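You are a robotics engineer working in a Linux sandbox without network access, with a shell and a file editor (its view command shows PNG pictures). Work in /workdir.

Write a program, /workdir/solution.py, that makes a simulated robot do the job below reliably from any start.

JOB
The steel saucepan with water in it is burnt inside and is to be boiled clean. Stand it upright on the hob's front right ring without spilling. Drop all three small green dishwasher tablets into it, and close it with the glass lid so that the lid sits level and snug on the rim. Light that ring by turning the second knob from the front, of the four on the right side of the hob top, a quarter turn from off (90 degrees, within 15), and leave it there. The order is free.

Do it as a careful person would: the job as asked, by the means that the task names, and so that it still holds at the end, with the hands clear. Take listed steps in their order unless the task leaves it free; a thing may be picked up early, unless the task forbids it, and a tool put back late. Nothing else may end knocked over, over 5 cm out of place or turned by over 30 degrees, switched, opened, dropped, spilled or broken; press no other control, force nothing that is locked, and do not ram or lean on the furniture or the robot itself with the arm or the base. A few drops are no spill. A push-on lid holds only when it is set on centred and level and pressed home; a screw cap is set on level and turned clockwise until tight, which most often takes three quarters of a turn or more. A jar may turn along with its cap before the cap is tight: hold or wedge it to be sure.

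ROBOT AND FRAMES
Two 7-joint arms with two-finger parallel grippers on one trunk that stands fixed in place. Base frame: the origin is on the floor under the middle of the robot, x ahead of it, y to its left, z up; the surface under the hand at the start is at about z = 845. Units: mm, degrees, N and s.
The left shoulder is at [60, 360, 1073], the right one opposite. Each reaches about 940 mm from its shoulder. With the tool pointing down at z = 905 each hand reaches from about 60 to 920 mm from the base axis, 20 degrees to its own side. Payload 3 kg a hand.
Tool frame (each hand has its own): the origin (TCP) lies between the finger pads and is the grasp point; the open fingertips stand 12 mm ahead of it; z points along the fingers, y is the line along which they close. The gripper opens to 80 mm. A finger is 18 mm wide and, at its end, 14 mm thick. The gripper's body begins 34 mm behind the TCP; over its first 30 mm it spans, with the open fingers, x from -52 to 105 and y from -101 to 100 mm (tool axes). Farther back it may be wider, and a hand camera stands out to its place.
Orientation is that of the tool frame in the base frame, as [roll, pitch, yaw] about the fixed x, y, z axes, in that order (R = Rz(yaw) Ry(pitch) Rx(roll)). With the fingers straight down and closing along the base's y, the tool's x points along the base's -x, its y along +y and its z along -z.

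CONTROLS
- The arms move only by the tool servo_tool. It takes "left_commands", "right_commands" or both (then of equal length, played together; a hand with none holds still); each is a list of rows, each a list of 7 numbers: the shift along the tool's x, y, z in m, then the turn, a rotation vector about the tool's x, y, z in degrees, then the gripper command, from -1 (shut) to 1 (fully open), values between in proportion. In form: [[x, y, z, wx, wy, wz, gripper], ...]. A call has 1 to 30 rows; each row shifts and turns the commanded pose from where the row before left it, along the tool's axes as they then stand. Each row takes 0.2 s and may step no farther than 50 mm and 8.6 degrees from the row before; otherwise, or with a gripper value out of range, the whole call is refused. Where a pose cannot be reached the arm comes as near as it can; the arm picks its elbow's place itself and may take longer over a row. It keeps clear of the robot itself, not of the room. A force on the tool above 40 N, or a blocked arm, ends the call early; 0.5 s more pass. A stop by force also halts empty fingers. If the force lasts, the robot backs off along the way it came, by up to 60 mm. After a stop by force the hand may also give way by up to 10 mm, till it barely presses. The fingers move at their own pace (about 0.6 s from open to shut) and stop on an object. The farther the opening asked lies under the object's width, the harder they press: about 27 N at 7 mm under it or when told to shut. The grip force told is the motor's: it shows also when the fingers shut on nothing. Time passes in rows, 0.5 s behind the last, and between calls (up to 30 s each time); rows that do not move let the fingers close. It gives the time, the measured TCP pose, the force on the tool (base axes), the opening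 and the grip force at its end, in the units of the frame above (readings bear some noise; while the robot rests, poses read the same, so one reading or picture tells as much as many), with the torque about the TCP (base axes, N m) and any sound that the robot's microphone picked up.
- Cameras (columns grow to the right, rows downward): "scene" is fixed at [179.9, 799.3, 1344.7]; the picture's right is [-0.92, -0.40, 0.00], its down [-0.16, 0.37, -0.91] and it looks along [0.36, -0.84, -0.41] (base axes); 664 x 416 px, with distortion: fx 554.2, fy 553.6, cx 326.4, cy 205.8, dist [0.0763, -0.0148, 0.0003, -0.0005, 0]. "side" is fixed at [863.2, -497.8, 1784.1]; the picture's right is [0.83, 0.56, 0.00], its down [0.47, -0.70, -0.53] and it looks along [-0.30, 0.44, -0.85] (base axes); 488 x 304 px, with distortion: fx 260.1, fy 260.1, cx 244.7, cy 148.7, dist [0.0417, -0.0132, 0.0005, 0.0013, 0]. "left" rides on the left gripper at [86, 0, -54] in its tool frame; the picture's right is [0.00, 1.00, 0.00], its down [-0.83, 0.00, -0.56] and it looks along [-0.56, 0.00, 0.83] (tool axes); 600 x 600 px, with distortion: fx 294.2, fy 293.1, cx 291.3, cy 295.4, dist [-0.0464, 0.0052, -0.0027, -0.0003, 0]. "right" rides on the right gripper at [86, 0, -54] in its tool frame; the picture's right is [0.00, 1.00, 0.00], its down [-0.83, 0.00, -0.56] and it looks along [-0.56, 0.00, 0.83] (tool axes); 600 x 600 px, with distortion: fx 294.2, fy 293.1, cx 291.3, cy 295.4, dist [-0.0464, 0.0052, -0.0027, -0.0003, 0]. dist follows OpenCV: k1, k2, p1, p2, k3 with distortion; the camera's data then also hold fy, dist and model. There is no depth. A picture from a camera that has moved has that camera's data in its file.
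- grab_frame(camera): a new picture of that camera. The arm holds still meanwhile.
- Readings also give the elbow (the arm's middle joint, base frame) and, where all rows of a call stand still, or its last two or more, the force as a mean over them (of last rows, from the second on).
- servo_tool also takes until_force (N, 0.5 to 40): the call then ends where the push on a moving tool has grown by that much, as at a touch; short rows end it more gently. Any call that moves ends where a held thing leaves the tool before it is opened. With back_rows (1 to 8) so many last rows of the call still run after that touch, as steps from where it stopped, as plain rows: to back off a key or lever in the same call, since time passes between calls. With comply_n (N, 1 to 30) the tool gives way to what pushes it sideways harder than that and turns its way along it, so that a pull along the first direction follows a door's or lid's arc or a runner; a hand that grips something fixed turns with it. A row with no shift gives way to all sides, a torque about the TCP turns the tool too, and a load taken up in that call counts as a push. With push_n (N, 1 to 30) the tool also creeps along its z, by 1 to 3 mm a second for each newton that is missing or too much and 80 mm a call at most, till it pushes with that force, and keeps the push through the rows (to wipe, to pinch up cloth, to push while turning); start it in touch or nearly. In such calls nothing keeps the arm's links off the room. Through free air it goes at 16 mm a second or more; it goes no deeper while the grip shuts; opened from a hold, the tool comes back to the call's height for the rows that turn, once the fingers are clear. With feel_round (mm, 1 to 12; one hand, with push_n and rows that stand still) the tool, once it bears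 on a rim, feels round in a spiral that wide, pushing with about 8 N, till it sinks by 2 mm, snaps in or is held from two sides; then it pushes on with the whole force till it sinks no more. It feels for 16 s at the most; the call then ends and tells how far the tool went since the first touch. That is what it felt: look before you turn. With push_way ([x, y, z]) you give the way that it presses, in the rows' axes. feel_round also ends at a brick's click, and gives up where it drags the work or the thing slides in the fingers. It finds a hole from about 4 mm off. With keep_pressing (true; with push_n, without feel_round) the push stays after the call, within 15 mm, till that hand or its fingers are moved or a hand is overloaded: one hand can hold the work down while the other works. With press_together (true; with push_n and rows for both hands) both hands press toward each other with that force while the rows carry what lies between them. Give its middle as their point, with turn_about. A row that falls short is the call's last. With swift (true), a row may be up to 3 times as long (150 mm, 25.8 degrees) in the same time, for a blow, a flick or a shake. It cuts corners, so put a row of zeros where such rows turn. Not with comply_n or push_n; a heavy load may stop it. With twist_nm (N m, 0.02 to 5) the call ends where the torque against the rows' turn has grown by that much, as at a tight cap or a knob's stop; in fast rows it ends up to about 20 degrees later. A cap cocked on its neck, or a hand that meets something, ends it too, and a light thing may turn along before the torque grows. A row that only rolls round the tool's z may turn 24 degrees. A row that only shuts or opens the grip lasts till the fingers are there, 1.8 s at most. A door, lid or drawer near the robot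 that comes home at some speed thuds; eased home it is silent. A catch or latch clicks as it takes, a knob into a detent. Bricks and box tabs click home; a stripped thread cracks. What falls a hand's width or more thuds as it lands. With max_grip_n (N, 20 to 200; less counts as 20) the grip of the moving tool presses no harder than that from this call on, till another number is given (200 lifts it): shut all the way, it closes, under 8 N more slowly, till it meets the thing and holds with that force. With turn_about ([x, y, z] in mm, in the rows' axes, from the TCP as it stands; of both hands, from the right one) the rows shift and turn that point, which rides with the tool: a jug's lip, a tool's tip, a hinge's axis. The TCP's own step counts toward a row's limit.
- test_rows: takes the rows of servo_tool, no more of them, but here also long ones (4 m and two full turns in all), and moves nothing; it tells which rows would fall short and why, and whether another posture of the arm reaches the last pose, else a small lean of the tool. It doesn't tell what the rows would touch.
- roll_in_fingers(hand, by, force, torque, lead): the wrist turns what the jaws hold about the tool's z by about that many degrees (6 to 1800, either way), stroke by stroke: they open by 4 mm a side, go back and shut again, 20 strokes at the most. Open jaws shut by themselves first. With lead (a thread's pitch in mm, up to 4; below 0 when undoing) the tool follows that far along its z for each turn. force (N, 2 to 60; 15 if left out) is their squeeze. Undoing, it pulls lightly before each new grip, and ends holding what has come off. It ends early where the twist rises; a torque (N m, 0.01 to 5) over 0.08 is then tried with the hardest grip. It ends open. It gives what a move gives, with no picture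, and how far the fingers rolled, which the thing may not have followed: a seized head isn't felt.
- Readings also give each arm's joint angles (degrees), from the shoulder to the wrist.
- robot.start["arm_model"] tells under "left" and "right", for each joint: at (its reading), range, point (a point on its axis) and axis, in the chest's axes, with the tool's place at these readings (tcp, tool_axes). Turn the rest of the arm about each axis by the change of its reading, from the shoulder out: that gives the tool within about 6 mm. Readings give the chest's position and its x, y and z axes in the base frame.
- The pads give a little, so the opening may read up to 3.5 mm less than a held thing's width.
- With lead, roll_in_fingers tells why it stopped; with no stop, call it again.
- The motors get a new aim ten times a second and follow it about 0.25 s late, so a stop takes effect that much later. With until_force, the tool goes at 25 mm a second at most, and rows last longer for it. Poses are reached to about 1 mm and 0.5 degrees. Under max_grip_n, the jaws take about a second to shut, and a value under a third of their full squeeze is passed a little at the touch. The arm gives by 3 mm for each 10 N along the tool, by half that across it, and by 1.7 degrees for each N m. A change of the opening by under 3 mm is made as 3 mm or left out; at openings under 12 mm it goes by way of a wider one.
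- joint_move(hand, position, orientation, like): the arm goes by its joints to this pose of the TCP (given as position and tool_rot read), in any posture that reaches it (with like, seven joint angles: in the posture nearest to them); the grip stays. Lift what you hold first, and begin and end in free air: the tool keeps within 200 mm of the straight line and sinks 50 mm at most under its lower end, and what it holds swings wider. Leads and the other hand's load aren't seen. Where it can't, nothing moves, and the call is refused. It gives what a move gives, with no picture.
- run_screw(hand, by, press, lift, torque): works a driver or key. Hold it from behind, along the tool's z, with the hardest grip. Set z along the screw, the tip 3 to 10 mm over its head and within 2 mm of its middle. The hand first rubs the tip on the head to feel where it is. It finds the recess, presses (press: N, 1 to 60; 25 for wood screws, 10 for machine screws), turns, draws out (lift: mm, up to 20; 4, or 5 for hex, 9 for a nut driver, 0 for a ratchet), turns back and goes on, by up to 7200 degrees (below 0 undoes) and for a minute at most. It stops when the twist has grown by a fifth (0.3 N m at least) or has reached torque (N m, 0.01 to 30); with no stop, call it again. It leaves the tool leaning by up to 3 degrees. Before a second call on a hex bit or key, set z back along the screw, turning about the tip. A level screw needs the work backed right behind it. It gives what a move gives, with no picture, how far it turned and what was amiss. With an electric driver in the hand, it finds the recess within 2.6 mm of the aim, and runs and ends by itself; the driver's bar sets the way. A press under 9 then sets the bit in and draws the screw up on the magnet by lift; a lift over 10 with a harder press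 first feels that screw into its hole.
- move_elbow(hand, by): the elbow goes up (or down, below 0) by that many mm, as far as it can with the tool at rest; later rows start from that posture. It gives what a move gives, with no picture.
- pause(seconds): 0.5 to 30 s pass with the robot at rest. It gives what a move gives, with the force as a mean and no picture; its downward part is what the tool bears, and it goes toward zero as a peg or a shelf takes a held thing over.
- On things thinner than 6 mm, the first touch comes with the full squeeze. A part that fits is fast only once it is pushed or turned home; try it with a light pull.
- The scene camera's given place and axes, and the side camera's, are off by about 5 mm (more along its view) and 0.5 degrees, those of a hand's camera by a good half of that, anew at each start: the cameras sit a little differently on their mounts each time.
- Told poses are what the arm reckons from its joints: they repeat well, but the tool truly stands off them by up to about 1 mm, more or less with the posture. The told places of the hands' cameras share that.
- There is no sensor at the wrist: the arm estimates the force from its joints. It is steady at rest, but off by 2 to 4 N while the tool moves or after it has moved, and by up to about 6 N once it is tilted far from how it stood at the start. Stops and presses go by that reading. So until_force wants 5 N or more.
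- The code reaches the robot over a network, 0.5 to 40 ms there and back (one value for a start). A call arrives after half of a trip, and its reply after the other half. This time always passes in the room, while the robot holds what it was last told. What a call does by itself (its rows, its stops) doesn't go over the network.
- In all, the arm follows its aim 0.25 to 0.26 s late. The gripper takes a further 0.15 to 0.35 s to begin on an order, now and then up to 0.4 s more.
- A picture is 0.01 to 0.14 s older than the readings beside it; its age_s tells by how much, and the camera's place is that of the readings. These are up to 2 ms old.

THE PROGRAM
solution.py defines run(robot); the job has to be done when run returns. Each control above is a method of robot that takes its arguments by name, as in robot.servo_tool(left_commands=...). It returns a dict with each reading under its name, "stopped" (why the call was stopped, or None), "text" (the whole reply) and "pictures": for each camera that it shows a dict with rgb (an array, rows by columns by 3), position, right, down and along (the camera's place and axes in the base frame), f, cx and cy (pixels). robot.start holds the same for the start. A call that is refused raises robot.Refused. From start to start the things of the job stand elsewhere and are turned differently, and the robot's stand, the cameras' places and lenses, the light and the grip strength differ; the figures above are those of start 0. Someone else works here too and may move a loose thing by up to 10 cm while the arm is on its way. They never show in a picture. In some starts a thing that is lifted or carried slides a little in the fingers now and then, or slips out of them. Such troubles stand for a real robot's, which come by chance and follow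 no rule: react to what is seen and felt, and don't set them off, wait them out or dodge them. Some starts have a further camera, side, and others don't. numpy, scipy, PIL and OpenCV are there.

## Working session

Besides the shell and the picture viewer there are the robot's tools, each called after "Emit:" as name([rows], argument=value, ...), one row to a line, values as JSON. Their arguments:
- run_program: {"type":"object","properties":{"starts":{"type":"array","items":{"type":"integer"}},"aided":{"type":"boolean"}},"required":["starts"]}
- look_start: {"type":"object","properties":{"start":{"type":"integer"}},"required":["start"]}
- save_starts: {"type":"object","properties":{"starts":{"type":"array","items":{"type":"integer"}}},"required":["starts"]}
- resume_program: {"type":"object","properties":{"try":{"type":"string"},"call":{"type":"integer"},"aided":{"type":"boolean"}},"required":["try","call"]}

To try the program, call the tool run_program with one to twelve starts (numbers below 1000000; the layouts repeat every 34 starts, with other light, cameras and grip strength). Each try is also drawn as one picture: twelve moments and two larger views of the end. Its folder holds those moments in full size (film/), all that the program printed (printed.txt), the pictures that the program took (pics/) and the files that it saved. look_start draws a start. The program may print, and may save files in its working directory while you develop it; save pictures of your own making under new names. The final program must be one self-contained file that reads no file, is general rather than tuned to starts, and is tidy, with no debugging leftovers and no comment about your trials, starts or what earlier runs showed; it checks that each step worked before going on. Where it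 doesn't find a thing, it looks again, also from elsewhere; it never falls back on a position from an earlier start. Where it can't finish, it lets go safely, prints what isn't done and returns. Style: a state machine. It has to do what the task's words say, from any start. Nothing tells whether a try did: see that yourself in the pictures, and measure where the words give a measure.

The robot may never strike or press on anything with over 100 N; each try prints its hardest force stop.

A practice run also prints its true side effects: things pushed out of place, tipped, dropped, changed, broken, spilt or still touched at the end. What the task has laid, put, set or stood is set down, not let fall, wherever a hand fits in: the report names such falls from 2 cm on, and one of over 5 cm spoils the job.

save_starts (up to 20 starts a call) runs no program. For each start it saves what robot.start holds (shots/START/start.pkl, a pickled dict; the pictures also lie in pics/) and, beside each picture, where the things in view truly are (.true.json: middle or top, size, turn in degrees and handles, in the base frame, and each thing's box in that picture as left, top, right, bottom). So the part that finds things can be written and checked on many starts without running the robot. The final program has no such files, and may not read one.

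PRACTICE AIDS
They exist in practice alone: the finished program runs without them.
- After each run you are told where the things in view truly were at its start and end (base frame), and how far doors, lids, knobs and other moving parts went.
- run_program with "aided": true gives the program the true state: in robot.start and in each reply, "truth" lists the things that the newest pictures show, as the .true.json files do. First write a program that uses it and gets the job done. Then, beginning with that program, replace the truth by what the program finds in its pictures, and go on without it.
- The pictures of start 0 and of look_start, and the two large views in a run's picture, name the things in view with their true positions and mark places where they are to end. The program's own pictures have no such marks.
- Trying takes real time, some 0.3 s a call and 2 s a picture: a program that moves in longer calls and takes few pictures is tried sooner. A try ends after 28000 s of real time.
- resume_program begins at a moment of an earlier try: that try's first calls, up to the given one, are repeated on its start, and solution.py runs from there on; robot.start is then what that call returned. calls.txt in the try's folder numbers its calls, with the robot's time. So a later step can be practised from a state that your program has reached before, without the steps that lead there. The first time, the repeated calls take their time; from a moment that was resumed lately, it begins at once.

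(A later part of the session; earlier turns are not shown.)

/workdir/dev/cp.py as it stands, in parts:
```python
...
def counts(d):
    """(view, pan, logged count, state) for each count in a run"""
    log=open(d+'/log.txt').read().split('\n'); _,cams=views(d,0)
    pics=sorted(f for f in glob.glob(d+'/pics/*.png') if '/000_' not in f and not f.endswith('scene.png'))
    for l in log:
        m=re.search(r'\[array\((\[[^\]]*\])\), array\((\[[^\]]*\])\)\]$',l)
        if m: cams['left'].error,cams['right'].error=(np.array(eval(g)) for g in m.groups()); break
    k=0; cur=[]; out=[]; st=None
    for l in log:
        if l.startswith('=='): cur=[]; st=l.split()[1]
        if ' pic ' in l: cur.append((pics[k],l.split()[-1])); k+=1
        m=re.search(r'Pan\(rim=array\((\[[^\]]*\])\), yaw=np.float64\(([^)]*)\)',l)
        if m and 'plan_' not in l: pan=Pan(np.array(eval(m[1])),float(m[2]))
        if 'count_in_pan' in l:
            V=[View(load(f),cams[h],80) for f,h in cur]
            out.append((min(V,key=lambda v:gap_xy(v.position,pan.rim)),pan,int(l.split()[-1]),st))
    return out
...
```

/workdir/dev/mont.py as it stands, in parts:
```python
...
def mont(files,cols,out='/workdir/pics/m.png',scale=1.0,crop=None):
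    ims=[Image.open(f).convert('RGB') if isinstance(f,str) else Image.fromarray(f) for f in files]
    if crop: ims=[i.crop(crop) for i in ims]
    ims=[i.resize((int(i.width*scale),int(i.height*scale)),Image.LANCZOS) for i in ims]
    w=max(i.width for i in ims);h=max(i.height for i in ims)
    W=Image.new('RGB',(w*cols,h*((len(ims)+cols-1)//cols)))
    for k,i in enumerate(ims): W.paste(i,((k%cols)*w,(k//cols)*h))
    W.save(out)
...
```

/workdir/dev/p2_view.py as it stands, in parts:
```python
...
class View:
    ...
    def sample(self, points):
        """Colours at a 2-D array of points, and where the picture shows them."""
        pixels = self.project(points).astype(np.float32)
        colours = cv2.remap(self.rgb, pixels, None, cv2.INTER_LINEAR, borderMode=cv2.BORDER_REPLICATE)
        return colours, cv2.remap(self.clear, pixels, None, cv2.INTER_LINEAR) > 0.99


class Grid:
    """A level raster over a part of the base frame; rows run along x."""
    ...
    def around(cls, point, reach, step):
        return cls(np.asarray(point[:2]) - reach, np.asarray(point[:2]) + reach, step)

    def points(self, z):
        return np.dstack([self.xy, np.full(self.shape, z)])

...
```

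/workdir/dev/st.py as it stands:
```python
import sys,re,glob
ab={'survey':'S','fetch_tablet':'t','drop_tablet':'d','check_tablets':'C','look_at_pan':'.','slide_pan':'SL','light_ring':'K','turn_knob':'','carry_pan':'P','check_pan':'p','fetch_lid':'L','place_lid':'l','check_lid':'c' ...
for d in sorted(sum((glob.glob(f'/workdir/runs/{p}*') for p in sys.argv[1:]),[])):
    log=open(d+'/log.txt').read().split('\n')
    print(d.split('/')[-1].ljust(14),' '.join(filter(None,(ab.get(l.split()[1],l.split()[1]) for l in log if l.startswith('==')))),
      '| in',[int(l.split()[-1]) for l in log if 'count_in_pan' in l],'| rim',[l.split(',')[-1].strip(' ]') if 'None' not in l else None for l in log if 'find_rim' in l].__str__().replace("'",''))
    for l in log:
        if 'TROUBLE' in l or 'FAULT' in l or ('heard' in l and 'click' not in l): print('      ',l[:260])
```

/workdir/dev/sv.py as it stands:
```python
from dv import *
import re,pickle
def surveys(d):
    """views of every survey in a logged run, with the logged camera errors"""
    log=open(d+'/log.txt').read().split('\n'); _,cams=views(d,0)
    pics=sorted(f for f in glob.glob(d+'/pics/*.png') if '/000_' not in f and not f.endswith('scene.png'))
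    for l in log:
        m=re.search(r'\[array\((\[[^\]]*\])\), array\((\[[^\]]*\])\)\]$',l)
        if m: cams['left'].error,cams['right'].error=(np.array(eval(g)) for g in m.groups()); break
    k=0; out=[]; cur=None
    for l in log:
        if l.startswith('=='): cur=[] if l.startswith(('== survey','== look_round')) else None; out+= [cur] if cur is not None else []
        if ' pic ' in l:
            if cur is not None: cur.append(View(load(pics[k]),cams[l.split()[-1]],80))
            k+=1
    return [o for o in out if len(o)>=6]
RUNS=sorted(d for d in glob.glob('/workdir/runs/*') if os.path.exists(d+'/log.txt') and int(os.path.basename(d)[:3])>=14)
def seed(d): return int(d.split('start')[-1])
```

Emit:
run_program(starts=[1,5,9,12,3,4,10,11,13], aided=true)

```text
start 1: the program ran to its end; ended at 296 s after 142 calls; force stops 0; side effects: none; picture: runs/022_start1/film.png
truly, at the start (base frame, mm): saucepan middle [510.0, -313.0, 894.0], turned -176.0 degrees; front right ring top [593.0, 247.0, 893.0], turned -90.0 degrees; dishwasher tablet middle [449.0, -77.0, 852.0], turned -85.0 degrees; dishwasher tablet middle [504.0, -106.0, 852.0], turned -11.0 degrees; dishwasher tablet middle [456.0, -163.0, 852.0], turned 69.0 degrees; saucepan lid middle [650.0, -71.0, 894.0], turned -90.0 degrees; front right hob knob middle [674.0, 74.0, 864.0], turned to 0.0 degrees (shut 0.0, open 160.0); front left hob knob middle [593.0, 74.0, 864.0], turned to 0.0 degrees (shut 0.0, open 160.0); medium burner cap middle [593.0, 247.0, 878.0], turned -90.0 degrees; steel trivet middle [651.0, -71.0, 855.0], turned -90.0 degrees; back left hob knob middle [754.0, 74.0, 864.0], turned to 0.0 degrees (shut 0.0, open 160.0); pan support middle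 [712.0, 248.0, 871.0], turned -90.0 degrees
truly, at the end (base frame, mm): saucepan middle [541.0, 180.0, 942.0], turned -125.0 degrees; front right ring top [593.0, 247.0, 893.0], turned -90.0 degrees; dishwasher tablet middle [618.0, 206.0, 905.0], turned -60.0 degrees; dishwasher tablet middle [634.0, 254.0, 905.0], turned -8.0 degrees; dishwasher tablet middle [577.0, 292.0, 905.0], turned -161.0 degrees; saucepan lid middle [589.0, 247.0, 1009.0], turned -90.0 degrees; front right hob knob middle [674.0, 74.0, 864.0], turned to 89.4 degrees (shut 0.0, open 160.0); large burner cap middle [591.0, 477.0, 878.0], turned -90.0 degrees; mug middle [640.0, -660.0, 892.0], turned -120.0 degrees; pan support middle [712.0, 475.0, 871.0], turned -90.0 degrees; medium burner cap middle [593.0, 247.0, 878.0], turned -90.0 degrees
truly, parts that move: front right hob knob turns from 0 (shut) to 160 (open) degrees: 0 at the start, 0 to 89.4 on the way, 89.4 at the end; front left hob knob turns from 0 (shut) to 160 (open) degrees: 0 at the start, 0 to 0 on the way, 0 at the end; back left hob knob turns from 0 (shut) to 160 (open) degrees: 0 at the start, 0 to 0 on the way, 0 at the end; back right hob knob turns from 0 (shut) to 160 (open) degrees: 0 at the start, 0 to 0 on the way, 0 at the end; ignition button slides from 0 (shut) to 3 (open) mm: -0 at the start, -0 to -0 on the way, -0 at the end
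drop_tablet: the held thing left the tool
The job is done.

start 5: the program ran to its end; ended at 286 s after 136 calls; force stops 0; side effects: none; picture: runs/022_start5/film.png
truly, at the start (base frame, mm): saucepan middle [581.0, -258.0, 894.0], turned -84.0 degrees; front right ring top [593.0, 347.0, 893.0], turned -90.0 degrees; dishwasher tablet middle [396.0, -94.0, 852.0], turned 75.0 degrees; dishwasher tablet middle [477.0, -33.0, 852.0], turned -168.0 degrees; dishwasher tablet middle [429.0, -243.0, 852.0], turned -11.0 degrees; saucepan lid middle [650.0, 29.0, 894.0], turned -90.0 degrees; front right hob knob middle [674.0, 174.0, 864.0], turned to 0.0 degrees (shut 0.0, open 160.0); medium burner cap middle [593.0, 347.0, 878.0], turned -90.0 degrees; front left hob knob middle [593.0, 174.0, 864.0], turned to 0.0 degrees (shut 0.0, open 160.0); pan support middle [712.0, 348.0, 871.0], turned -90.0 degrees; back left hob knob middle [754.0, 174.0, 864.0], turned to 0.0 degrees (shut 0.0, open 160.0); steel trivet middle [651.0, 29.0, 855.0], turned -90.0 degrees; mug middle [640.0, -560.0, 892.0], turned -120.0 degrees; small burner cap middle [834.0, 351.0, 878.0], turned -90.0 degrees; back right hob knob middle [834.0, 174.0, 864.0], turned to 0.0 degrees (shut 0.0, open 160.0); kettle lid middle [904.0, -184.0, 982.0], turned 110.0 degrees
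truly, at the end (base frame, mm): saucepan middle [540.0, 274.0, 942.0], turned -123.0 degrees; front right ring top [593.0, 347.0, 893.0], turned -90.0 degrees; dishwasher tablet middle [558.0, 319.0, 905.0], turned -29.0 degrees; dishwasher tablet middle [620.0, 345.0, 905.0], turned 82.0 degrees; dishwasher tablet middle [563.0, 385.0, 905.0], turned -73.0 degrees; saucepan lid middle [587.0, 343.0, 1009.0], turned -90.0 degrees; front right hob knob middle [674.0, 174.0, 864.0], turned to 89.9 degrees (shut 0.0, open 160.0); large burner cap middle [591.0, 577.0, 878.0], turned -90.0 degrees; mug middle [640.0, -560.0, 892.0], turned -120.0 degrees; medium burner cap middle [593.0, 347.0, 878.0], turned -90.0 degrees; cereal bowl middle [650.0, -730.0, 879.0], turned -90.0 degrees; pan support middle [712.0, 575.0, 871.0], turned -90.0 degrees; oven timer dial middle [419.0, 617.0, 756.0], turned to 0.0 degrees (shut 0.0, open 270.0); oven mode dial middle [419.0, 453.0, 756.0], turned to 0.0 degrees (shut 0.0, open 200.0); oven temperature dial middle [419.0, 386.0, 756.0], turned to 0.0 degrees (shut 0.0, open 260.0)
truly, parts that move: front right hob knob turns from 0 (shut) to 160 (open) degrees: 0 at the start, 0 to 89.9 on the way, 89.9 at the end; front left hob knob turns from 0 (shut) to 160 (open) degrees: 0 at the start, 0 to 0 on the way, 0 at the end; back left hob knob turns from 0 (shut) to 160 (open) degrees: 0 at the start, 0 to 0 on the way, 0 at the end; back right hob knob turns from 0 (shut) to 160 (open) degrees: 0 at the start, 0 to 0 on the way, 0 at the end; oven timer dial turns from 0 (shut) to 270 (open) degrees: 0 at the start, 0 to 0 on the way, 0 at the end; oven mode dial turns from 0 (shut) to 200 (open) degrees: 0 at the start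, 0 to 0 on the way, 0 at the end; oven temperature dial turns from 0 (shut) to 260 (open) degrees: 0 at the start, 0 to 0 on the way, 0 at the end; top drawer slides from 0 (shut) to 475 (open) mm: 0 at the start, 0 to 0 on the way, 0 at the end
drop_tablet: the held thing left the tool
The job is done.

start 9: the program ran to its end; ended at 297 s after 143 calls; force stops 0; side effects: none; picture: runs/022_start9/film.png
truly, at the start (base frame, mm): saucepan middle [531.0, -388.0, 894.0], turned -13.0 degrees; front right ring top [593.0, 297.0, 893.0], turned -90.0 degrees; dishwasher tablet middle [470.0, 52.0, 852.0], turned -157.0 degrees; dishwasher tablet middle [436.0, -88.0, 852.0], turned 15.0 degrees; dishwasher tablet middle [335.0, -171.0, 852.0], turned -6.0 degrees; saucepan lid middle [650.0, -21.0, 894.0], turned -90.0 degrees; front right hob knob middle [674.0, 124.0, 864.0], turned to 0.0 degrees (shut 0.0, open 160.0); front left hob knob middle [593.0, 124.0, 864.0], turned to 0.0 degrees (shut 0.0, open 160.0); medium burner cap middle [593.0, 297.0, 878.0], turned -90.0 degrees; steel trivet middle [651.0, -21.0, 855.0], turned -90.0 degrees; back left hob knob middle [754.0, 124.0, 864.0], turned to 0.0 degrees (shut 0.0, open 160.0); pan support middle [712.0, 298.0, 871.0], turned -90.0 degrees; mug middle [640.0, -610.0, 892.0], turned -120.0 degrees; back right hob knob middle [834.0, 124.0, 864.0], turned to 0.0 degrees (shut 0.0, open 160.0); small burner cap middle [834.0, 301.0, 878.0], turned -90.0 degrees; kettle lid middle [904.0, -234.0, 982.0], turned 110.0 degrees
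truly, at the end (base frame, mm): saucepan middle [545.0, 228.0, 942.0], turned -125.0 degrees; front right ring top [593.0, 297.0, 893.0], turned -90.0 degrees; dishwasher tablet middle [568.0, 288.0, 905.0], turned 114.0 degrees; dishwasher tablet middle [562.0, 325.0, 905.0], turned -151.0 degrees; saucepan lid middle [593.0, 295.0, 1009.0], turned -85.0 degrees; front right hob knob middle [674.0, 124.0, 864.0], turned to 89.5 degrees (shut 0.0, open 160.0); large burner cap middle [591.0, 527.0, 878.0], turned -90.0 degrees; mug middle [640.0, -610.0, 892.0], turned -120.0 degrees; pan support middle [712.0, 525.0, 871.0], turned -90.0 degrees; medium burner cap middle [593.0, 297.0, 878.0], turned -90.0 degrees; oven timer dial middle [419.0, 567.0, 756.0], turned to 0.0 degrees (shut 0.0, open 270.0); cereal bowl middle [650.0, -780.0, 879.0], turned -90.0 degrees; oven mode dial middle [419.0, 403.0, 756.0], turned to 0.0 degrees (shut 0.0, open 200.0)
truly, parts that move: front right hob knob turns from 0 (shut) to 160 (open) degrees: 0 at the start, 0 to 89.5 on the way, 89.5 at the end; front left hob knob turns from 0 (shut) to 160 (open) degrees: 0 at the start, 0 to 0 on the way, 0 at the end; back left hob knob turns from 0 (shut) to 160 (open) degrees: 0 at the start, 0 to 0 on the way, 0 at the end; back right hob knob turns from 0 (shut) to 160 (open) degrees: 0 at the start, 0 to 0 on the way, 0 at the end; hood visor slides from 0 (shut) to 140 (open) mm: 0 at the start, 0 to 0 on the way, 0 at the end; ignition button slides from 0 (shut) to 3 (open) mm: -0 at the start, -0 to -0 on the way, -0 at the end; oven timer dial turns from 0 (shut) to 270 (open) degrees: 0 at the start, 0 to 0 on the way, 0 at the end; oven mode dial turns from 0 (shut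) to 200 (open) degrees: 0 at the start, 0 to 0 on the way, 0 at the end
drop_tablet: the held thing left the tool
The job is done.

start 12: the program ran to its end; ended at 322 s after 146 calls; force stops 0; side effects: none; picture: runs/022_start12/film.png
truly, at the start (base frame, mm): saucepan middle [525.0, -363.0, 894.0], turned 90.0 degrees; front right ring top [593.0, 247.0, 893.0], turned -90.0 degrees; dishwasher tablet middle [397.0, -222.0, 852.0], turned 143.0 degrees; dishwasher tablet middle [441.0, -32.0, 852.0], turned 86.0 degrees; dishwasher tablet middle [402.0, -340.0, 852.0], turned -11.0 degrees; saucepan lid middle [650.0, -71.0, 894.0], turned -90.0 degrees; front right hob knob middle [674.0, 74.0, 864.0], turned to 0.0 degrees (shut 0.0, open 160.0); front left hob knob middle [593.0, 74.0, 864.0], turned to 0.0 degrees (shut 0.0, open 160.0); steel trivet middle [651.0, -71.0, 855.0], turned -90.0 degrees; mug middle [640.0, -660.0, 892.0], turned -120.0 degrees; medium burner cap middle [593.0, 247.0, 878.0], turned -90.0 degrees
truly, at the end (base frame, mm): saucepan middle [541.0, 178.0, 942.0], turned -126.0 degrees; front right ring top [593.0, 247.0, 893.0], turned -90.0 degrees; dishwasher tablet middle [624.0, 261.0, 905.0], turned 177.0 degrees; dishwasher tablet middle [576.0, 232.0, 905.0], turned 136.0 degrees; dishwasher tablet middle [589.0, 298.0, 905.0], turned 120.0 degrees; saucepan lid middle [590.0, 245.0, 1009.0], turned -90.0 degrees; front right hob knob middle [674.0, 74.0, 864.0], turned to 90.0 degrees (shut 0.0, open 160.0); large burner cap middle [591.0, 477.0, 878.0], turned -90.0 degrees; mug middle [640.0, -660.0, 892.0], turned -120.0 degrees; pan support middle [712.0, 474.0, 871.0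], turned -90.0 degrees; medium burner cap middle [593.0, 247.0, 878.0], turned -90.0 degrees
truly, parts that move: front right hob knob turns from 0 (shut) to 160 (open) degrees: 0 at the start, 0 to 90 on the way, 90 at the end; front left hob knob turns from 0 (shut) to 160 (open) degrees: 0 at the start, 0 to 0 on the way, 0 at the end; back left hob knob turns from 0 (shut) to 160 (open) degrees: 0 at the start, 0 to 0 on the way, 0 at the end; back right hob knob turns from 0 (shut) to 160 (open) degrees: 0 at the start, 0 to 0 on the way, 0 at the end; top drawer slides from 0 (shut) to 475 (open) mm: 0 at the start, 0 to 0 on the way, 0 at the end; oven temperature dial turns from 0 (shut) to 260 (open) degrees: 0 at the start, 0 to 0 on the way, 0 at the end; second drawer slides from 0 (shut) to 475 (open) mm: 0 at the start, 0 to 0 on the way, 0 at the end; third drawer slides from 0 (shut) to 475 (open) mm: 0 at the start, 0 to 0 on the way, 0 at the end
drop_tablet: the held thing left the tool
The job is done.

start 3: the program ran to its end; ended at 367 s after 171 calls; force stops 0; side effects: none; picture: runs/022_start3/film.png
truly, at the start (base frame, mm): saucepan middle [550.0, -333.0, 894.0], turned -90.0 degrees; front right ring top [543.0, 297.0, 893.0], turned -90.0 degrees; dishwasher tablet middle [361.0, -128.0, 852.0], turned -179.0 degrees; dishwasher tablet middle [310.0, -174.0, 852.0], turned -118.0 degrees; dishwasher tablet middle [293.0, -260.0, 852.0], turned -164.0 degrees; saucepan lid middle [600.0, -21.0, 894.0], turned -90.0 degrees; front right hob knob middle [624.0, 124.0, 864.0], turned to 0.0 degrees (shut 0.0, open 160.0); front left hob knob middle [543.0, 124.0, 864.0], turned to 0.0 degrees (shut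 0.0, open 160.0); steel trivet middle [601.0, -21.0, 855.0], turned -90.0 degrees; back left hob knob middle [704.0, 124.0, 864.0], turned to 0.0 degrees (shut 0.0, open 160.0); mug middle [590.0, -610.0, 892.0], turned -120.0 degrees; medium burner cap middle [543.0, 297.0, 878.0], turned -90.0 degrees; back right hob knob middle [784.0, 124.0, 864.0], turned to 0.0 degrees (shut 0.0, open 160.0); pan support middle [662.0, 298.0, 871.0], turned -90.0 degrees
truly, at the end (base frame, mm): saucepan middle [492.0, 224.0, 942.0], turned -125.0 degrees; front right ring top [543.0, 297.0, 893.0], turned -90.0 degrees; dishwasher tablet middle [508.0, 299.0, 905.0], turned -152.0 degrees; dishwasher tablet middle [561.0, 263.0, 905.0], turned -176.0 degrees; dishwasher tablet middle [511.0, 254.0, 905.0], turned -126.0 degrees; saucepan lid middle [539.0, 291.0, 1009.0], turned -85.0 degrees; front right hob knob middle [624.0, 124.0, 864.0], turned to 90.0 degrees (shut 0.0, open 160.0); large burner cap middle [541.0, 527.0, 878.0], turned -90.0 degrees; mug middle [590.0, -610.0, 892.0], turned -120.0 degrees; pan support middle [662.0, 525.0, 871.0], turned -90.0 degrees; medium burner cap middle [543.0, 297.0, 878.0], turned -90.0 degrees; cereal bowl middle [600.0, -780.0, 879.0], turned -90.0 degrees
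truly, parts that move: front right hob knob turns from 0 (shut) to 160 (open) degrees: 0 at the start, 0 to 90 on the way, 90 at the end; front left hob knob turns from 0 (shut) to 160 (open) degrees: 0 at the start, 0 to 0 on the way, 0 at the end; back left hob knob turns from 0 (shut) to 160 (open) degrees: 0 at the start, 0 to 0 on the way, 0 at the end; back right hob knob turns from 0 (shut) to 160 (open) degrees: 0 at the start, 0 to 0 on the way, 0 at the end; ignition button slides from 0 (shut) to 3 (open) mm: -0 at the start, -0 to -0 on the way, -0 at the end; oven mode dial turns from 0 (shut) to 200 (open) degrees: 0 at the start, 0 to 0 on the way, 0 at the end
carry_pan: the held thing left the tool
carry_pan: stopped in row 4 (right hand): the held thing left the tool; the commanded pose is now the measured one
The job is done.

start 4: the program ran to its end; ended at 316 s after 149 calls; force stops 0; side effects: none; picture: runs/022_start4/film.png
truly, at the start (base frame, mm): saucepan middle [650.0, -383.0, 894.0], turned -90.0 degrees; front right ring top [643.0, 247.0, 893.0], turned -90.0 degrees; dishwasher tablet middle [558.0, -77.0, 852.0], turned 78.0 degrees; dishwasher tablet middle [477.0, -192.0, 852.0], turned 24.0 degrees; dishwasher tablet middle [473.0, -301.0, 852.0], turned -159.0 degrees; saucepan lid middle [700.0, -71.0, 894.0], turned -90.0 degrees; front right hob knob middle [724.0, 74.0, 864.0], turned to 0.0 degrees (shut 0.0, open 160.0); medium burner cap middle [643.0, 247.0, 878.0], turned -90.0 degrees; front left hob knob middle [643.0, 74.0, 864.0], turned to 0.0 degrees (shut 0.0, open 160.0); pan support middle [762.0, 248.0, 871.0], turned -90.0 degrees; back left hob knob middle [804.0, 74.0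, 864.0], turned to 0.0 degrees (shut 0.0, open 160.0); steel trivet middle [701.0, -71.0, 855.0], turned -90.0 degrees; small burner cap middle [884.0, 251.0, 878.0], turned -90.0 degrees; back right hob knob middle [884.0, 74.0, 864.0], turned to 0.0 degrees (shut 0.0, open 160.0); kettle lid middle [954.0, -284.0, 982.0], turned 110.0 degrees
truly, at the end (base frame, mm): saucepan middle [591.0, 178.0, 942.0], turned -125.0 degrees; front right ring top [643.0, 247.0, 893.0], turned -90.0 degrees; dishwasher tablet middle [577.0, 241.0, 911.0], turned 88.0 degrees; dishwasher tablet middle [596.0, 211.0, 905.0], turned -90.0 degrees; dishwasher tablet middle [585.0, 279.0, 905.0], turned 154.0 degrees; saucepan lid middle [639.0, 245.0, 1009.0], turned -90.0 degrees; front right hob knob middle [724.0, 74.0, 864.0], turned to 89.1 degrees (shut 0.0, open 160.0); large burner cap middle [641.0, 477.0, 878.0], turned -90.0 degrees; mug middle [690.0, -660.0, 892.0], turned -120.0 degrees; pan support middle [762.0, 475.0, 871.0], turned -90.0 degrees
truly, parts that move: front right hob knob turns from 0 (shut) to 160 (open) degrees: 0 at the start, 0 to 89.1 on the way, 89.1 at the end; front left hob knob turns from 0 (shut) to 160 (open) degrees: 0 at the start, 0 to 0 on the way, 0 at the end; back left hob knob turns from 0 (shut) to 160 (open) degrees: 0 at the start, 0 to 0 on the way, 0 at the end; back right hob knob turns from 0 (shut) to 160 (open) degrees: 0 at the start, 0 to 0 on the way, 0 at the end; top drawer slides from 0 (shut) to 475 (open) mm: 0 at the start, 0 to 0 on the way, 0 at the end; second drawer slides from 0 (shut) to 475 (open) mm: 0 at the start, 0 to 0 on the way, 0 at the end; third drawer slides from 0 (shut) to 475 (open)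 mm: 0 at the start, 0 to 0 on the way, 0 at the end; ignition button slides from 0 (shut) to 3 (open) mm: -0 at the start, -0 to -0 on the way, -0 at the end
carry_pan: the held thing left the tool
survey: the left hand fell short of [ 543.  319. 1162.]
The job is done.

start 10: the program ran to its end; ended at 281 s after 140 calls; force stops 0; side effects: none; picture: runs/022_start10/film.png
truly, at the start (base frame, mm): saucepan middle [500.0, -342.0, 894.0], turned -98.0 degrees; front right ring top [643.0, 347.0, 893.0], turned -90.0 degrees; dishwasher tablet middle [550.0, 33.0, 852.0], turned 73.0 degrees; dishwasher tablet middle [472.0, 238.0, 852.0], turned 86.0 degrees; dishwasher tablet middle [653.0, -259.0, 852.0], turned 161.0 degrees; saucepan lid middle [700.0, 29.0, 894.0], turned -90.0 degrees; front right hob knob middle [724.0, 174.0, 864.0], turned to 0.0 degrees (shut 0.0, open 160.0); front left hob knob middle [643.0, 174.0, 864.0], turned to 0.0 degrees (shut 0.0, open 160.0); medium burner cap middle [643.0, 347.0, 878.0], turned -90.0 degrees; steel trivet middle [701.0, 29.0, 855.0], turned -90.0 degrees; back left hob knob middle [804.0, 174.0, 864.0], turned to 0.0 degrees (shut 0.0, open 160.0); pan support middle [762.0, 348.0, 871.0], turned -90.0 degrees
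truly, at the end (base frame, mm): saucepan middle [591.0, 273.0, 942.0], turned -124.0 degrees; front right ring top [643.0, 347.0, 893.0], turned -90.0 degrees; dishwasher tablet middle [671.0, 298.0, 911.0], turned 91.0 degrees; dishwasher tablet middle [619.0, 312.0, 905.0], turned -39.0 degrees; dishwasher tablet middle [620.0, 352.0, 905.0], turned 74.0 degrees; saucepan lid middle [639.0, 342.0, 1009.0], turned -65.0 degrees; front right hob knob middle [724.0, 174.0, 864.0], turned to 88.9 degrees (shut 0.0, open 160.0); large burner cap middle [641.0, 577.0, 878.0], turned -90.0 degrees; mug middle [690.0, -560.0, 892.0], turned -120.0 degrees; medium burner cap middle [643.0, 347.0, 878.0], turned -90.0 degrees; cereal bowl middle [700.0, -730.0, 879.0], turned -90.0 degrees; pan support middle [762.0, 574.0, 871.0], turned -90.0 degrees
truly, parts that move: front right hob knob turns from 0 (shut) to 160 (open) degrees: 0 at the start, 0 to 88.9 on the way, 88.9 at the end; front left hob knob turns from 0 (shut) to 160 (open) degrees: 0 at the start, 0 to 0 on the way, 0 at the end; back left hob knob turns from 0 (shut) to 160 (open) degrees: 0 at the start, 0 to 0 on the way, 0 at the end; back right hob knob turns from 0 (shut) to 160 (open) degrees: 0 at the start, 0 to 0 on the way, 0 at the end; top drawer slides from 0 (shut) to 475 (open) mm: 0 at the start, 0 to 0 on the way, 0 at the end; oven temperature dial turns from 0 (shut) to 260 (open) degrees: 0 at the start, 0 to 0 on the way, 0 at the end; oven door turns from 0 (shut) to 88 (open) degrees: -0 at the start, -0 to -0 on the way, -0 at the end; second drawer slides from 0 (shut) to 475 (open) mm: 0 at the start, 0 to 0 on the way, 0 at the end
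place_lid: the held thing left the tool
The job is done.

start 11: the program ran to its end; ended at 282 s after 141 calls; force stops 0; side effects: none; picture: runs/022_start11/film.png
truly, at the start (base frame, mm): saucepan middle [600.0, -383.0, 894.0], turned -90.0 degrees; front right ring top [593.0, 247.0, 893.0], turned -90.0 degrees; dishwasher tablet middle [427.0, -138.0, 852.0], turned -31.0 degrees; dishwasher tablet middle [447.0, -284.0, 852.0], turned 165.0 degrees; dishwasher tablet middle [384.0, -353.0, 852.0], turned -76.0 degrees; saucepan lid middle [650.0, -71.0, 894.0], turned -90.0 degrees; front right hob knob middle [674.0, 74.0, 864.0], turned to 0.0 degrees (shut 0.0, open 160.0); front left hob knob middle [593.0, 74.0, 864.0], turned to 0.0 degrees (shut 0.0, open 160.0); medium burner cap middle [593.0, 247.0, 878.0], turned -90.0 degrees
truly, at the end (base frame, mm): saucepan middle [539.0, 179.0, 942.0], turned -124.0 degrees; front right ring top [593.0, 247.0, 893.0], turned -90.0 degrees; dishwasher tablet middle [565.0, 218.0, 905.0], turned -34.0 degrees; dishwasher tablet middle [581.0, 275.0, 905.0], turned 147.0 degrees; dishwasher tablet middle [627.0, 247.0, 905.0], turned -82.0 degrees; saucepan lid middle [586.0, 247.0, 1009.0], turned -80.0 degrees; front right hob knob middle [674.0, 74.0, 864.0], turned to 89.3 degrees (shut 0.0, open 160.0); large burner cap middle [591.0, 477.0, 878.0], turned -90.0 degrees; mug middle [640.0, -660.0, 892.0], turned -120.0 degrees; pan support middle [712.0, 475.0, 871.0], turned -90.0 degrees; medium burner cap middle [593.0, 247.0, 878.0], turned -90.0 degrees
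truly, parts that move: front right hob knob turns from 0 (shut) to 160 (open) degrees: 0 at the start, 0 to 89.3 on the way, 89.3 at the end; front left hob knob turns from 0 (shut) to 160 (open) degrees: 0 at the start, 0 to 0 on the way, 0 at the end; back left hob knob turns from 0 (shut) to 160 (open) degrees: 0 at the start, 0 to 0 on the way, 0 at the end; back right hob knob turns from 0 (shut) to 160 (open) degrees: 0 at the start, 0 to 0 on the way, 0 at the end; ignition button slides from 0 (shut) to 3 (open) mm: -0 at the start, -0 to -0 on the way, -0 at the end
place_lid: the held thing left the tool
The job is done.

start 13: the program ran to its end; ended at 463 s after 207 calls; force stops 0; side effects: saucepan lid was dropped, not set down; picture: runs/022_start13/film.png
truly, at the start (base frame, mm): saucepan middle [558.0, -405.0, 894.0], turned -178.0 degrees; front right ring top [643.0, 247.0, 893.0], turned -90.0 degrees; dishwasher tablet middle [429.0, -209.0, 852.0], turned -60.0 degrees; dishwasher tablet middle [479.0, 23.0, 852.0], turned -124.0 degrees; dishwasher tablet middle [589.0, -216.0, 852.0], turned 24.0 degrees; saucepan lid middle [700.0, -71.0, 894.0], turned -90.0 degrees; front right hob knob middle [724.0, 74.0, 864.0], turned to 0.0 degrees (shut 0.0, open 160.0); front left hob knob middle [643.0, 74.0, 864.0], turned to 0.0 degrees (shut 0.0, open 160.0); medium burner cap middle [643.0, 247.0, 878.0], turned -90.0 degrees; pan support middle [762.0, 248.0, 871.0], turned -90.0 degrees; steel trivet middle [701.0, -71.0, 855.0], turned -90.0 degrees; back left hob knob middle [804.0, 74.0, 864.0], turned to 0.0 degrees (shut 0.0, open 160.0); mug middle [690.0, -660.0, 892.0], turned -120.0 degrees; top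 drawer middle [608.0, -460.0, 737.0], slid to 0.0 (shut 0.0, open 475.0); oven temperature dial middle [469.0, 286.0, 756.0], turned to 0.0 degrees (shut 0.0, open 260.0)
truly, at the end (base frame, mm): saucepan middle [589.0, 177.0, 942.0], turned -124.0 degrees; front right ring top [643.0, 247.0, 893.0], turned -90.0 degrees; dishwasher tablet middle [688.0, 237.0, 905.0], turned -92.0 degrees; dishwasher tablet middle [624.0, 225.0, 905.0], turned -125.0 degrees; dishwasher tablet middle [636.0, 298.0, 905.0], turned 171.0 degrees; saucepan lid middle [575.0, 62.0, 897.0], turned -116.0 degrees; front right hob knob middle [724.0, 74.0, 864.0], turned to 89.6 degrees (shut 0.0, open 160.0); large burner cap middle [641.0, 477.0, 878.0], turned -90.0 degrees; mug middle [690.0, -660.0, 892.0], turned -120.0 degrees; pan support middle [762.0, 475.0, 871.0], turned -90.0 degrees
truly, parts that move: front right hob knob turns from 0 (shut) to 160 (open) degrees: 0 at the start, 0 to 89.6 on the way, 89.6 at the end; front left hob knob turns from 0 (shut) to 160 (open) degrees: 0 at the start, 0 to 0 on the way, 0 at the end; back left hob knob turns from 0 (shut) to 160 (open) degrees: 0 at the start, 0 to 0 on the way, 0 at the end; top drawer slides from 0 (shut) to 475 (open) mm: 0 at the start, 0 to 0 on the way, 0 at the end; oven temperature dial turns from 0 (shut) to 260 (open) degrees: 0 at the start, 0 to 0 on the way, 0 at the end; oven mode dial turns from 0 (shut) to 200 (open) degrees: 0 at the start, 0 to 0 on the way, 0 at the end; back right hob knob turns from 0 (shut) to 160 (open) degrees: 0 at the start, 0 to 0 on the way, 0 at the end; second drawer slides from 0 (shut) to 475 (open) mm: 0 at the start, 0 to 0 on the way, 0 at the end
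place_lid: the held thing left the tool
fetch_lid: no hand fits round the lid's knob
fetch_lid: no hand fits round the lid's knob
fetch_lid: no hand fits round the lid's knob
fetch_lid: no hand fits round the lid's knob
fetch_lid: no hand fits round the lid's knob
Not done: lid on
```

```bash
cd /workdir; python3 dev/st.py 022 | grep -v "^ .*\(TROUBLE\|planned\|heard\|FAULT\)" | cut -c1-200 | sed 's/| rim.*//' ; grep -h "FAULT now" runs/022_start{1,5,9,12}/log.txt | sed "s/dishwasher //g; s/('saucepan[^)]*)//g"; grep -c "green=False" runs/022*/log.txt | tr '\n' ' '; sed -n '/== recover/,$p' runs/022_start4/log.txt | sed -n 3,10p | sed 's/F \[.*gap [0-9.]*//'| cut -c1-130;  grep -n -B3 -A4 "TROUBLE stopped" runs/022_start3/log.txt | cut -c1-150; cd dev; cat > t.py <<'E'
from cp import *
ims=[]
for v,pan,c,st in counts('/workdir/runs/022_start9')[1:]:
    g=Grid.around(pan.rim,100,1.0); ims.append(u8(v.sample(g.points(pan.rim[2]-75))[0]*1.2)); print(c,st)
f=sorted(glob.glob('/workdir/runs/022_start9/pics/*left.png'))[-5]
ims.append(np.array(Image.open(f).convert('RGB').crop((150,0,450,300)).resize((200,200))))
mont(ims,4,scale=1.2)
E
sed -i "s/if l.startswith('=='): cur=\[\]; st=l.split()\[1\]/if l.startswith('=='): cur=[]; st=l.split()[1]/" cp.py; python3 t.py
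```

```text
022_start1     S t d !R S t d t d t d C . SL . . K P . p L l c F | in [0, 0, 3] 
022_start10    S t d t d t d C . K P . p L l !R S SRCH L l c F | in [0, 3] 
022_start11    S t d t d t d C . K P . p L l !R S SRCH L l c F | in [0, 3] 
022_start12    S t d !R S t d t d t d C . SL . . K P . p L l c F | in [0, 0, 3] 
022_start13    S t d t d t d C . SL . . K P . p L l !R S p L !R S p L !R S p L !R S p L !R S p L F | in [0, 3, 1, 3, 3, 0, 3] 
022_start3     S t d t d t d C . K P . !R S P . !R S P . p L l c F | in [0, 3, 3, 3] 
022_start4     S t d t d t d C . SL . . K P . !R S !R S P . p L l c F | in [0, 3, 2] 
022_start5     S t d t d !R S t d t d C . K P . p L l c F | in [0, 1, 3] 
022_start9     S t d t d t d !R S t d C . SL . . K P . p L l c F | in [0, 2, 3] 
FAULT now [, ('tablet', [496.0, -24.0, 852.0], 0), ('tablet', [512.0, -108.0, 852.0], 0), ('tablet', [456.0, -163.0, 852.0], 0), ]
FAULT now [, ('tablet', [567.0, -211.0, 857.0], 0), ('tablet', [489.0, -41.0, 852.0], 0), ('tablet', [429.0, -243.0, 852.0], 0), ]
FAULT now [, ('tablet', [475.0, -391.0, 857.0], 0), ('tablet', [442.0, -323.0, 857.0], 0), ('tablet', [337.0, -173.0, 852.0], 0), ]
FAULT now [, ('tablet', [397.0, -222.0, 852.0], 0), ('tablet', [469.0, -156.0, 852.0], 0), ('tablet', [402.0, -340.0, 852.0], 0), ]
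runs/022_start1/log.txt:0 runs/022_start10/log.txt:0 runs/022_start11/log.txt:0 runs/022_start12/log.txt:0 runs/022_start13/log.txt:0 runs/022_start3/log.txt:0 runs/022_start4/log.txt:0 runs/022_start5/log.txt:0 runs/022_start9/log.txt:0   90 l n1 t197.6 [633.0, -188.8, 932.0] [-178.8, 20.0, 178.6]  q [30, 48, 23, 74, -40, 50, 65] 
  91 r n1 t198.8 [622.9, -457.9, 993.5] [179.9, 0.0, -92.2]  q [-1, 9, -9, 119, 2, 52, -99] 
  92 l n4 t200.1 [633.3, -185.4, 1080.1] [-178.8, 19.9, 178.6]  q [30, 41, 26, 65, -33, 65, 58] 
  93 r n2 t201.2 [622.2, -457.7, 1080.3] [179.9, 0.0, -92.2]  q [-1, 4, -9, 113, 1, 64, -98] 
== survey 201.2
== look_round 201.2
  94 r n12 t204.1 [440.4, -550.0, 1172.8] [-179.8, 0.3, 179.8]  q [-15, -25, -10, 129, -4, 76, -22] 
  95 l n12 t207.0 [540.6, 319.9, 1151.7] [-178.6, -9.9, -179.9]  q [-10, -8, 13, 114, 4, 84, 2] 
169-  110 r n8 t243.6 [560.6, -434.5, 1012.9] [-180.0, -0.1, -88.3] F [1.1, -0.9, -0.9] gap 0.0 q [-4, -3, -4, 131, 0, 52, -100] 
170-  111 l n9 t244.9 [551.2, -163.3, 939.4] [-179.8, 20.2, -178.0] F [1.0, 0.9, -9.9] gap 5.7 q [27, 35, 27, 95, -43, 47, 78] stopped in row 4 (left 
171-  111 r n9 t244.9 [561.5, -434.9, 1004.4] [-180.0, 0.0, -88.3] F [1.1, 0.0, -2.0] gap 0.0 q [-4, -2, -4, 132, 0, 50, -100] stopped in row 4 (left 
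172:   TROUBLE stopped in row 4 (right hand): the held thing left the tool; the commanded pose is now the measured one
173-== recover 244.9
174-== free_hands 244.9
175-  112 l n1 t246.2 [551.6, -164.3, 939.9] [-180.0, 20.1, -178.1] F [0.1, 0.5, -1.7] gap 35.9 q [27, 36, 27, 94, -43, 48, 78] 
176-  113 r n1 t247.3 [561.4, -434.6, 1004.6] [180.0, -0.1, -87.8] F [0.6, -0.3, -1.8] gap 29.9 q [-4, -2, -4, 132, 0, 50, -100] 
2 look_round
3 look_at_pan
```

View /workdir/pics/m.png

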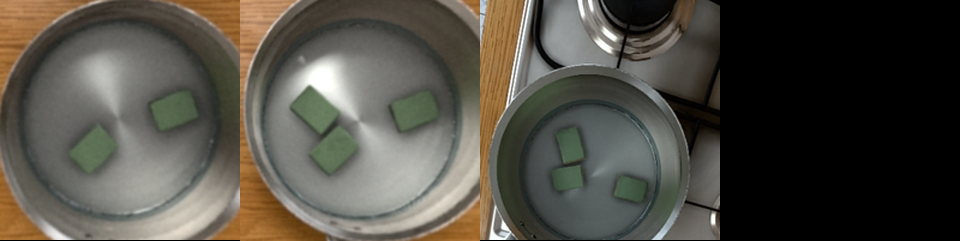

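```bash
cd /workdir; sed -n 158,171p runs/022_start3/log.txt | sed 's/q \[[^]]*\]//' | cut -c1-140; sed -n '/FAULT now/,/== recover/p' runs/022_start4/log.txt | sed -n '2,12p'| sed 's/q \[[^]]*\]//' | cut -c1-140
```

```text
  102 r n6 t224.7 [560.5, -434.3, 973.1] [180.0, 0.0, -88.3] F [1.4, -0.1, -0.1] gap 55.9  
  103 r n5 t227.1 [561.3, -434.0, 928.2] [180.0, 0.0, -88.3] F [0.7, -0.3, 0.8] gap 55.9  
  104 l n18 t232.0 [550.9, -162.4, 966.8] [179.9, 19.7, -178.1] F [-1.1, 1.4, -0.6] gap 39.8  
  105 l n5 t234.4 [550.6, -162.9, 921.6] [179.9, 19.7, -178.1] F [0.3, 0.5, -1.1] gap 39.8  
  106 l n1 t235.8 [550.3, -162.9, 921.8] [-179.5, 19.7, -178.1] F [-1.9, 2.0, -1.6] gap 4.9  
  107 r n1 t237.4 [561.2, -433.8, 928.6] [180.0, -0.1, -88.3] F [1.4, 0.0, 0.6] gap 23.7  
  108 l n5 t238.9 [552.1, -164.2, 941.5] [-179.3, 19.7, -178.4] F [-2.9, 4.9, -7.3] gap 4.9  
  108 r n5 t238.9 [560.5, -435.1, 947.7] [180.0, 0.1, -88.7] F [3.4, -2.5, -5.8] gap 23.7  
  109 l n30 t240.7 [552.6, -162.5, 989.2] [179.5, 19.5, -178.1] F [0.0, 1.4, -10.3] gap 8.6  stopped in row 4 (right hand): the held thing l
  109 r n30 t240.7 [560.9, -434.2, 996.0] [-180.0, -0.1, -88.3] F [1.2, -0.3, -0.6] gap 0.0  stopped in row 4 (right hand): the held thing l
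  110 l n8 t243.6 [551.2, -163.8, 947.0] [179.7, 20.0, -178.1] F [0.3, 0.2, -10.8] gap 6.5  
  110 r n8 t243.6 [560.6, -434.5, 1012.9] [-180.0, -0.1, -88.3] F [1.1, -0.9, -0.9] gap 0.0  
  111 l n9 t244.9 [551.2, -163.3, 939.4] [-179.8, 20.2, -178.0] F [1.0, 0.9, -9.9] gap 5.7  stopped in row 4 (left hand): the force on the t
  111 r n9 t244.9 [561.5, -434.9, 1004.4] [-180.0, 0.0, -88.3] F [1.1, 0.0, -2.0] gap 0.0  stopped in row 4 (left hand): the force on the to
  87 l n30 t189.1 [657.8, 33.4, 1020.9] [178.7, 19.6, 163.2] F [-3.7, -1.5, -8.8] gap 8.7  the held thing left the tool
  87 r n30 t189.1 [582.3, -227.7, 1028.6] [-180.0, 0.2, -106.1] F [2.0, 0.6, -0.6] gap 0.0  the held thing left the tool
  88 l n24 t194.5 [633.3, -188.1, 951.6] [-178.5, 20.1, 178.7] F [-4.0, -0.8, -7.5] gap 7.4  
  88 r n24 t194.5 [622.6, -457.7, 1012.5] [179.9, 0.0, -92.2] F [-0.7, 1.4, -0.6] gap 0.0  
  89 l n10 t196.5 [632.6, -188.6, 931.4] [-178.4, 20.1, 178.8] F [-3.0, 1.1, -7.4] gap 5.3  stopped in row 7 (left hand): the force on the t
  89 r n10 t196.5 [623.0, -457.9, 993.5] [179.9, 0.0, -92.2] F [-1.2, 2.8, -1.0] gap 0.0  stopped in row 7 (left hand): the force on the too
   TROUBLE the held thing left the tool
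== recover 196.5
```

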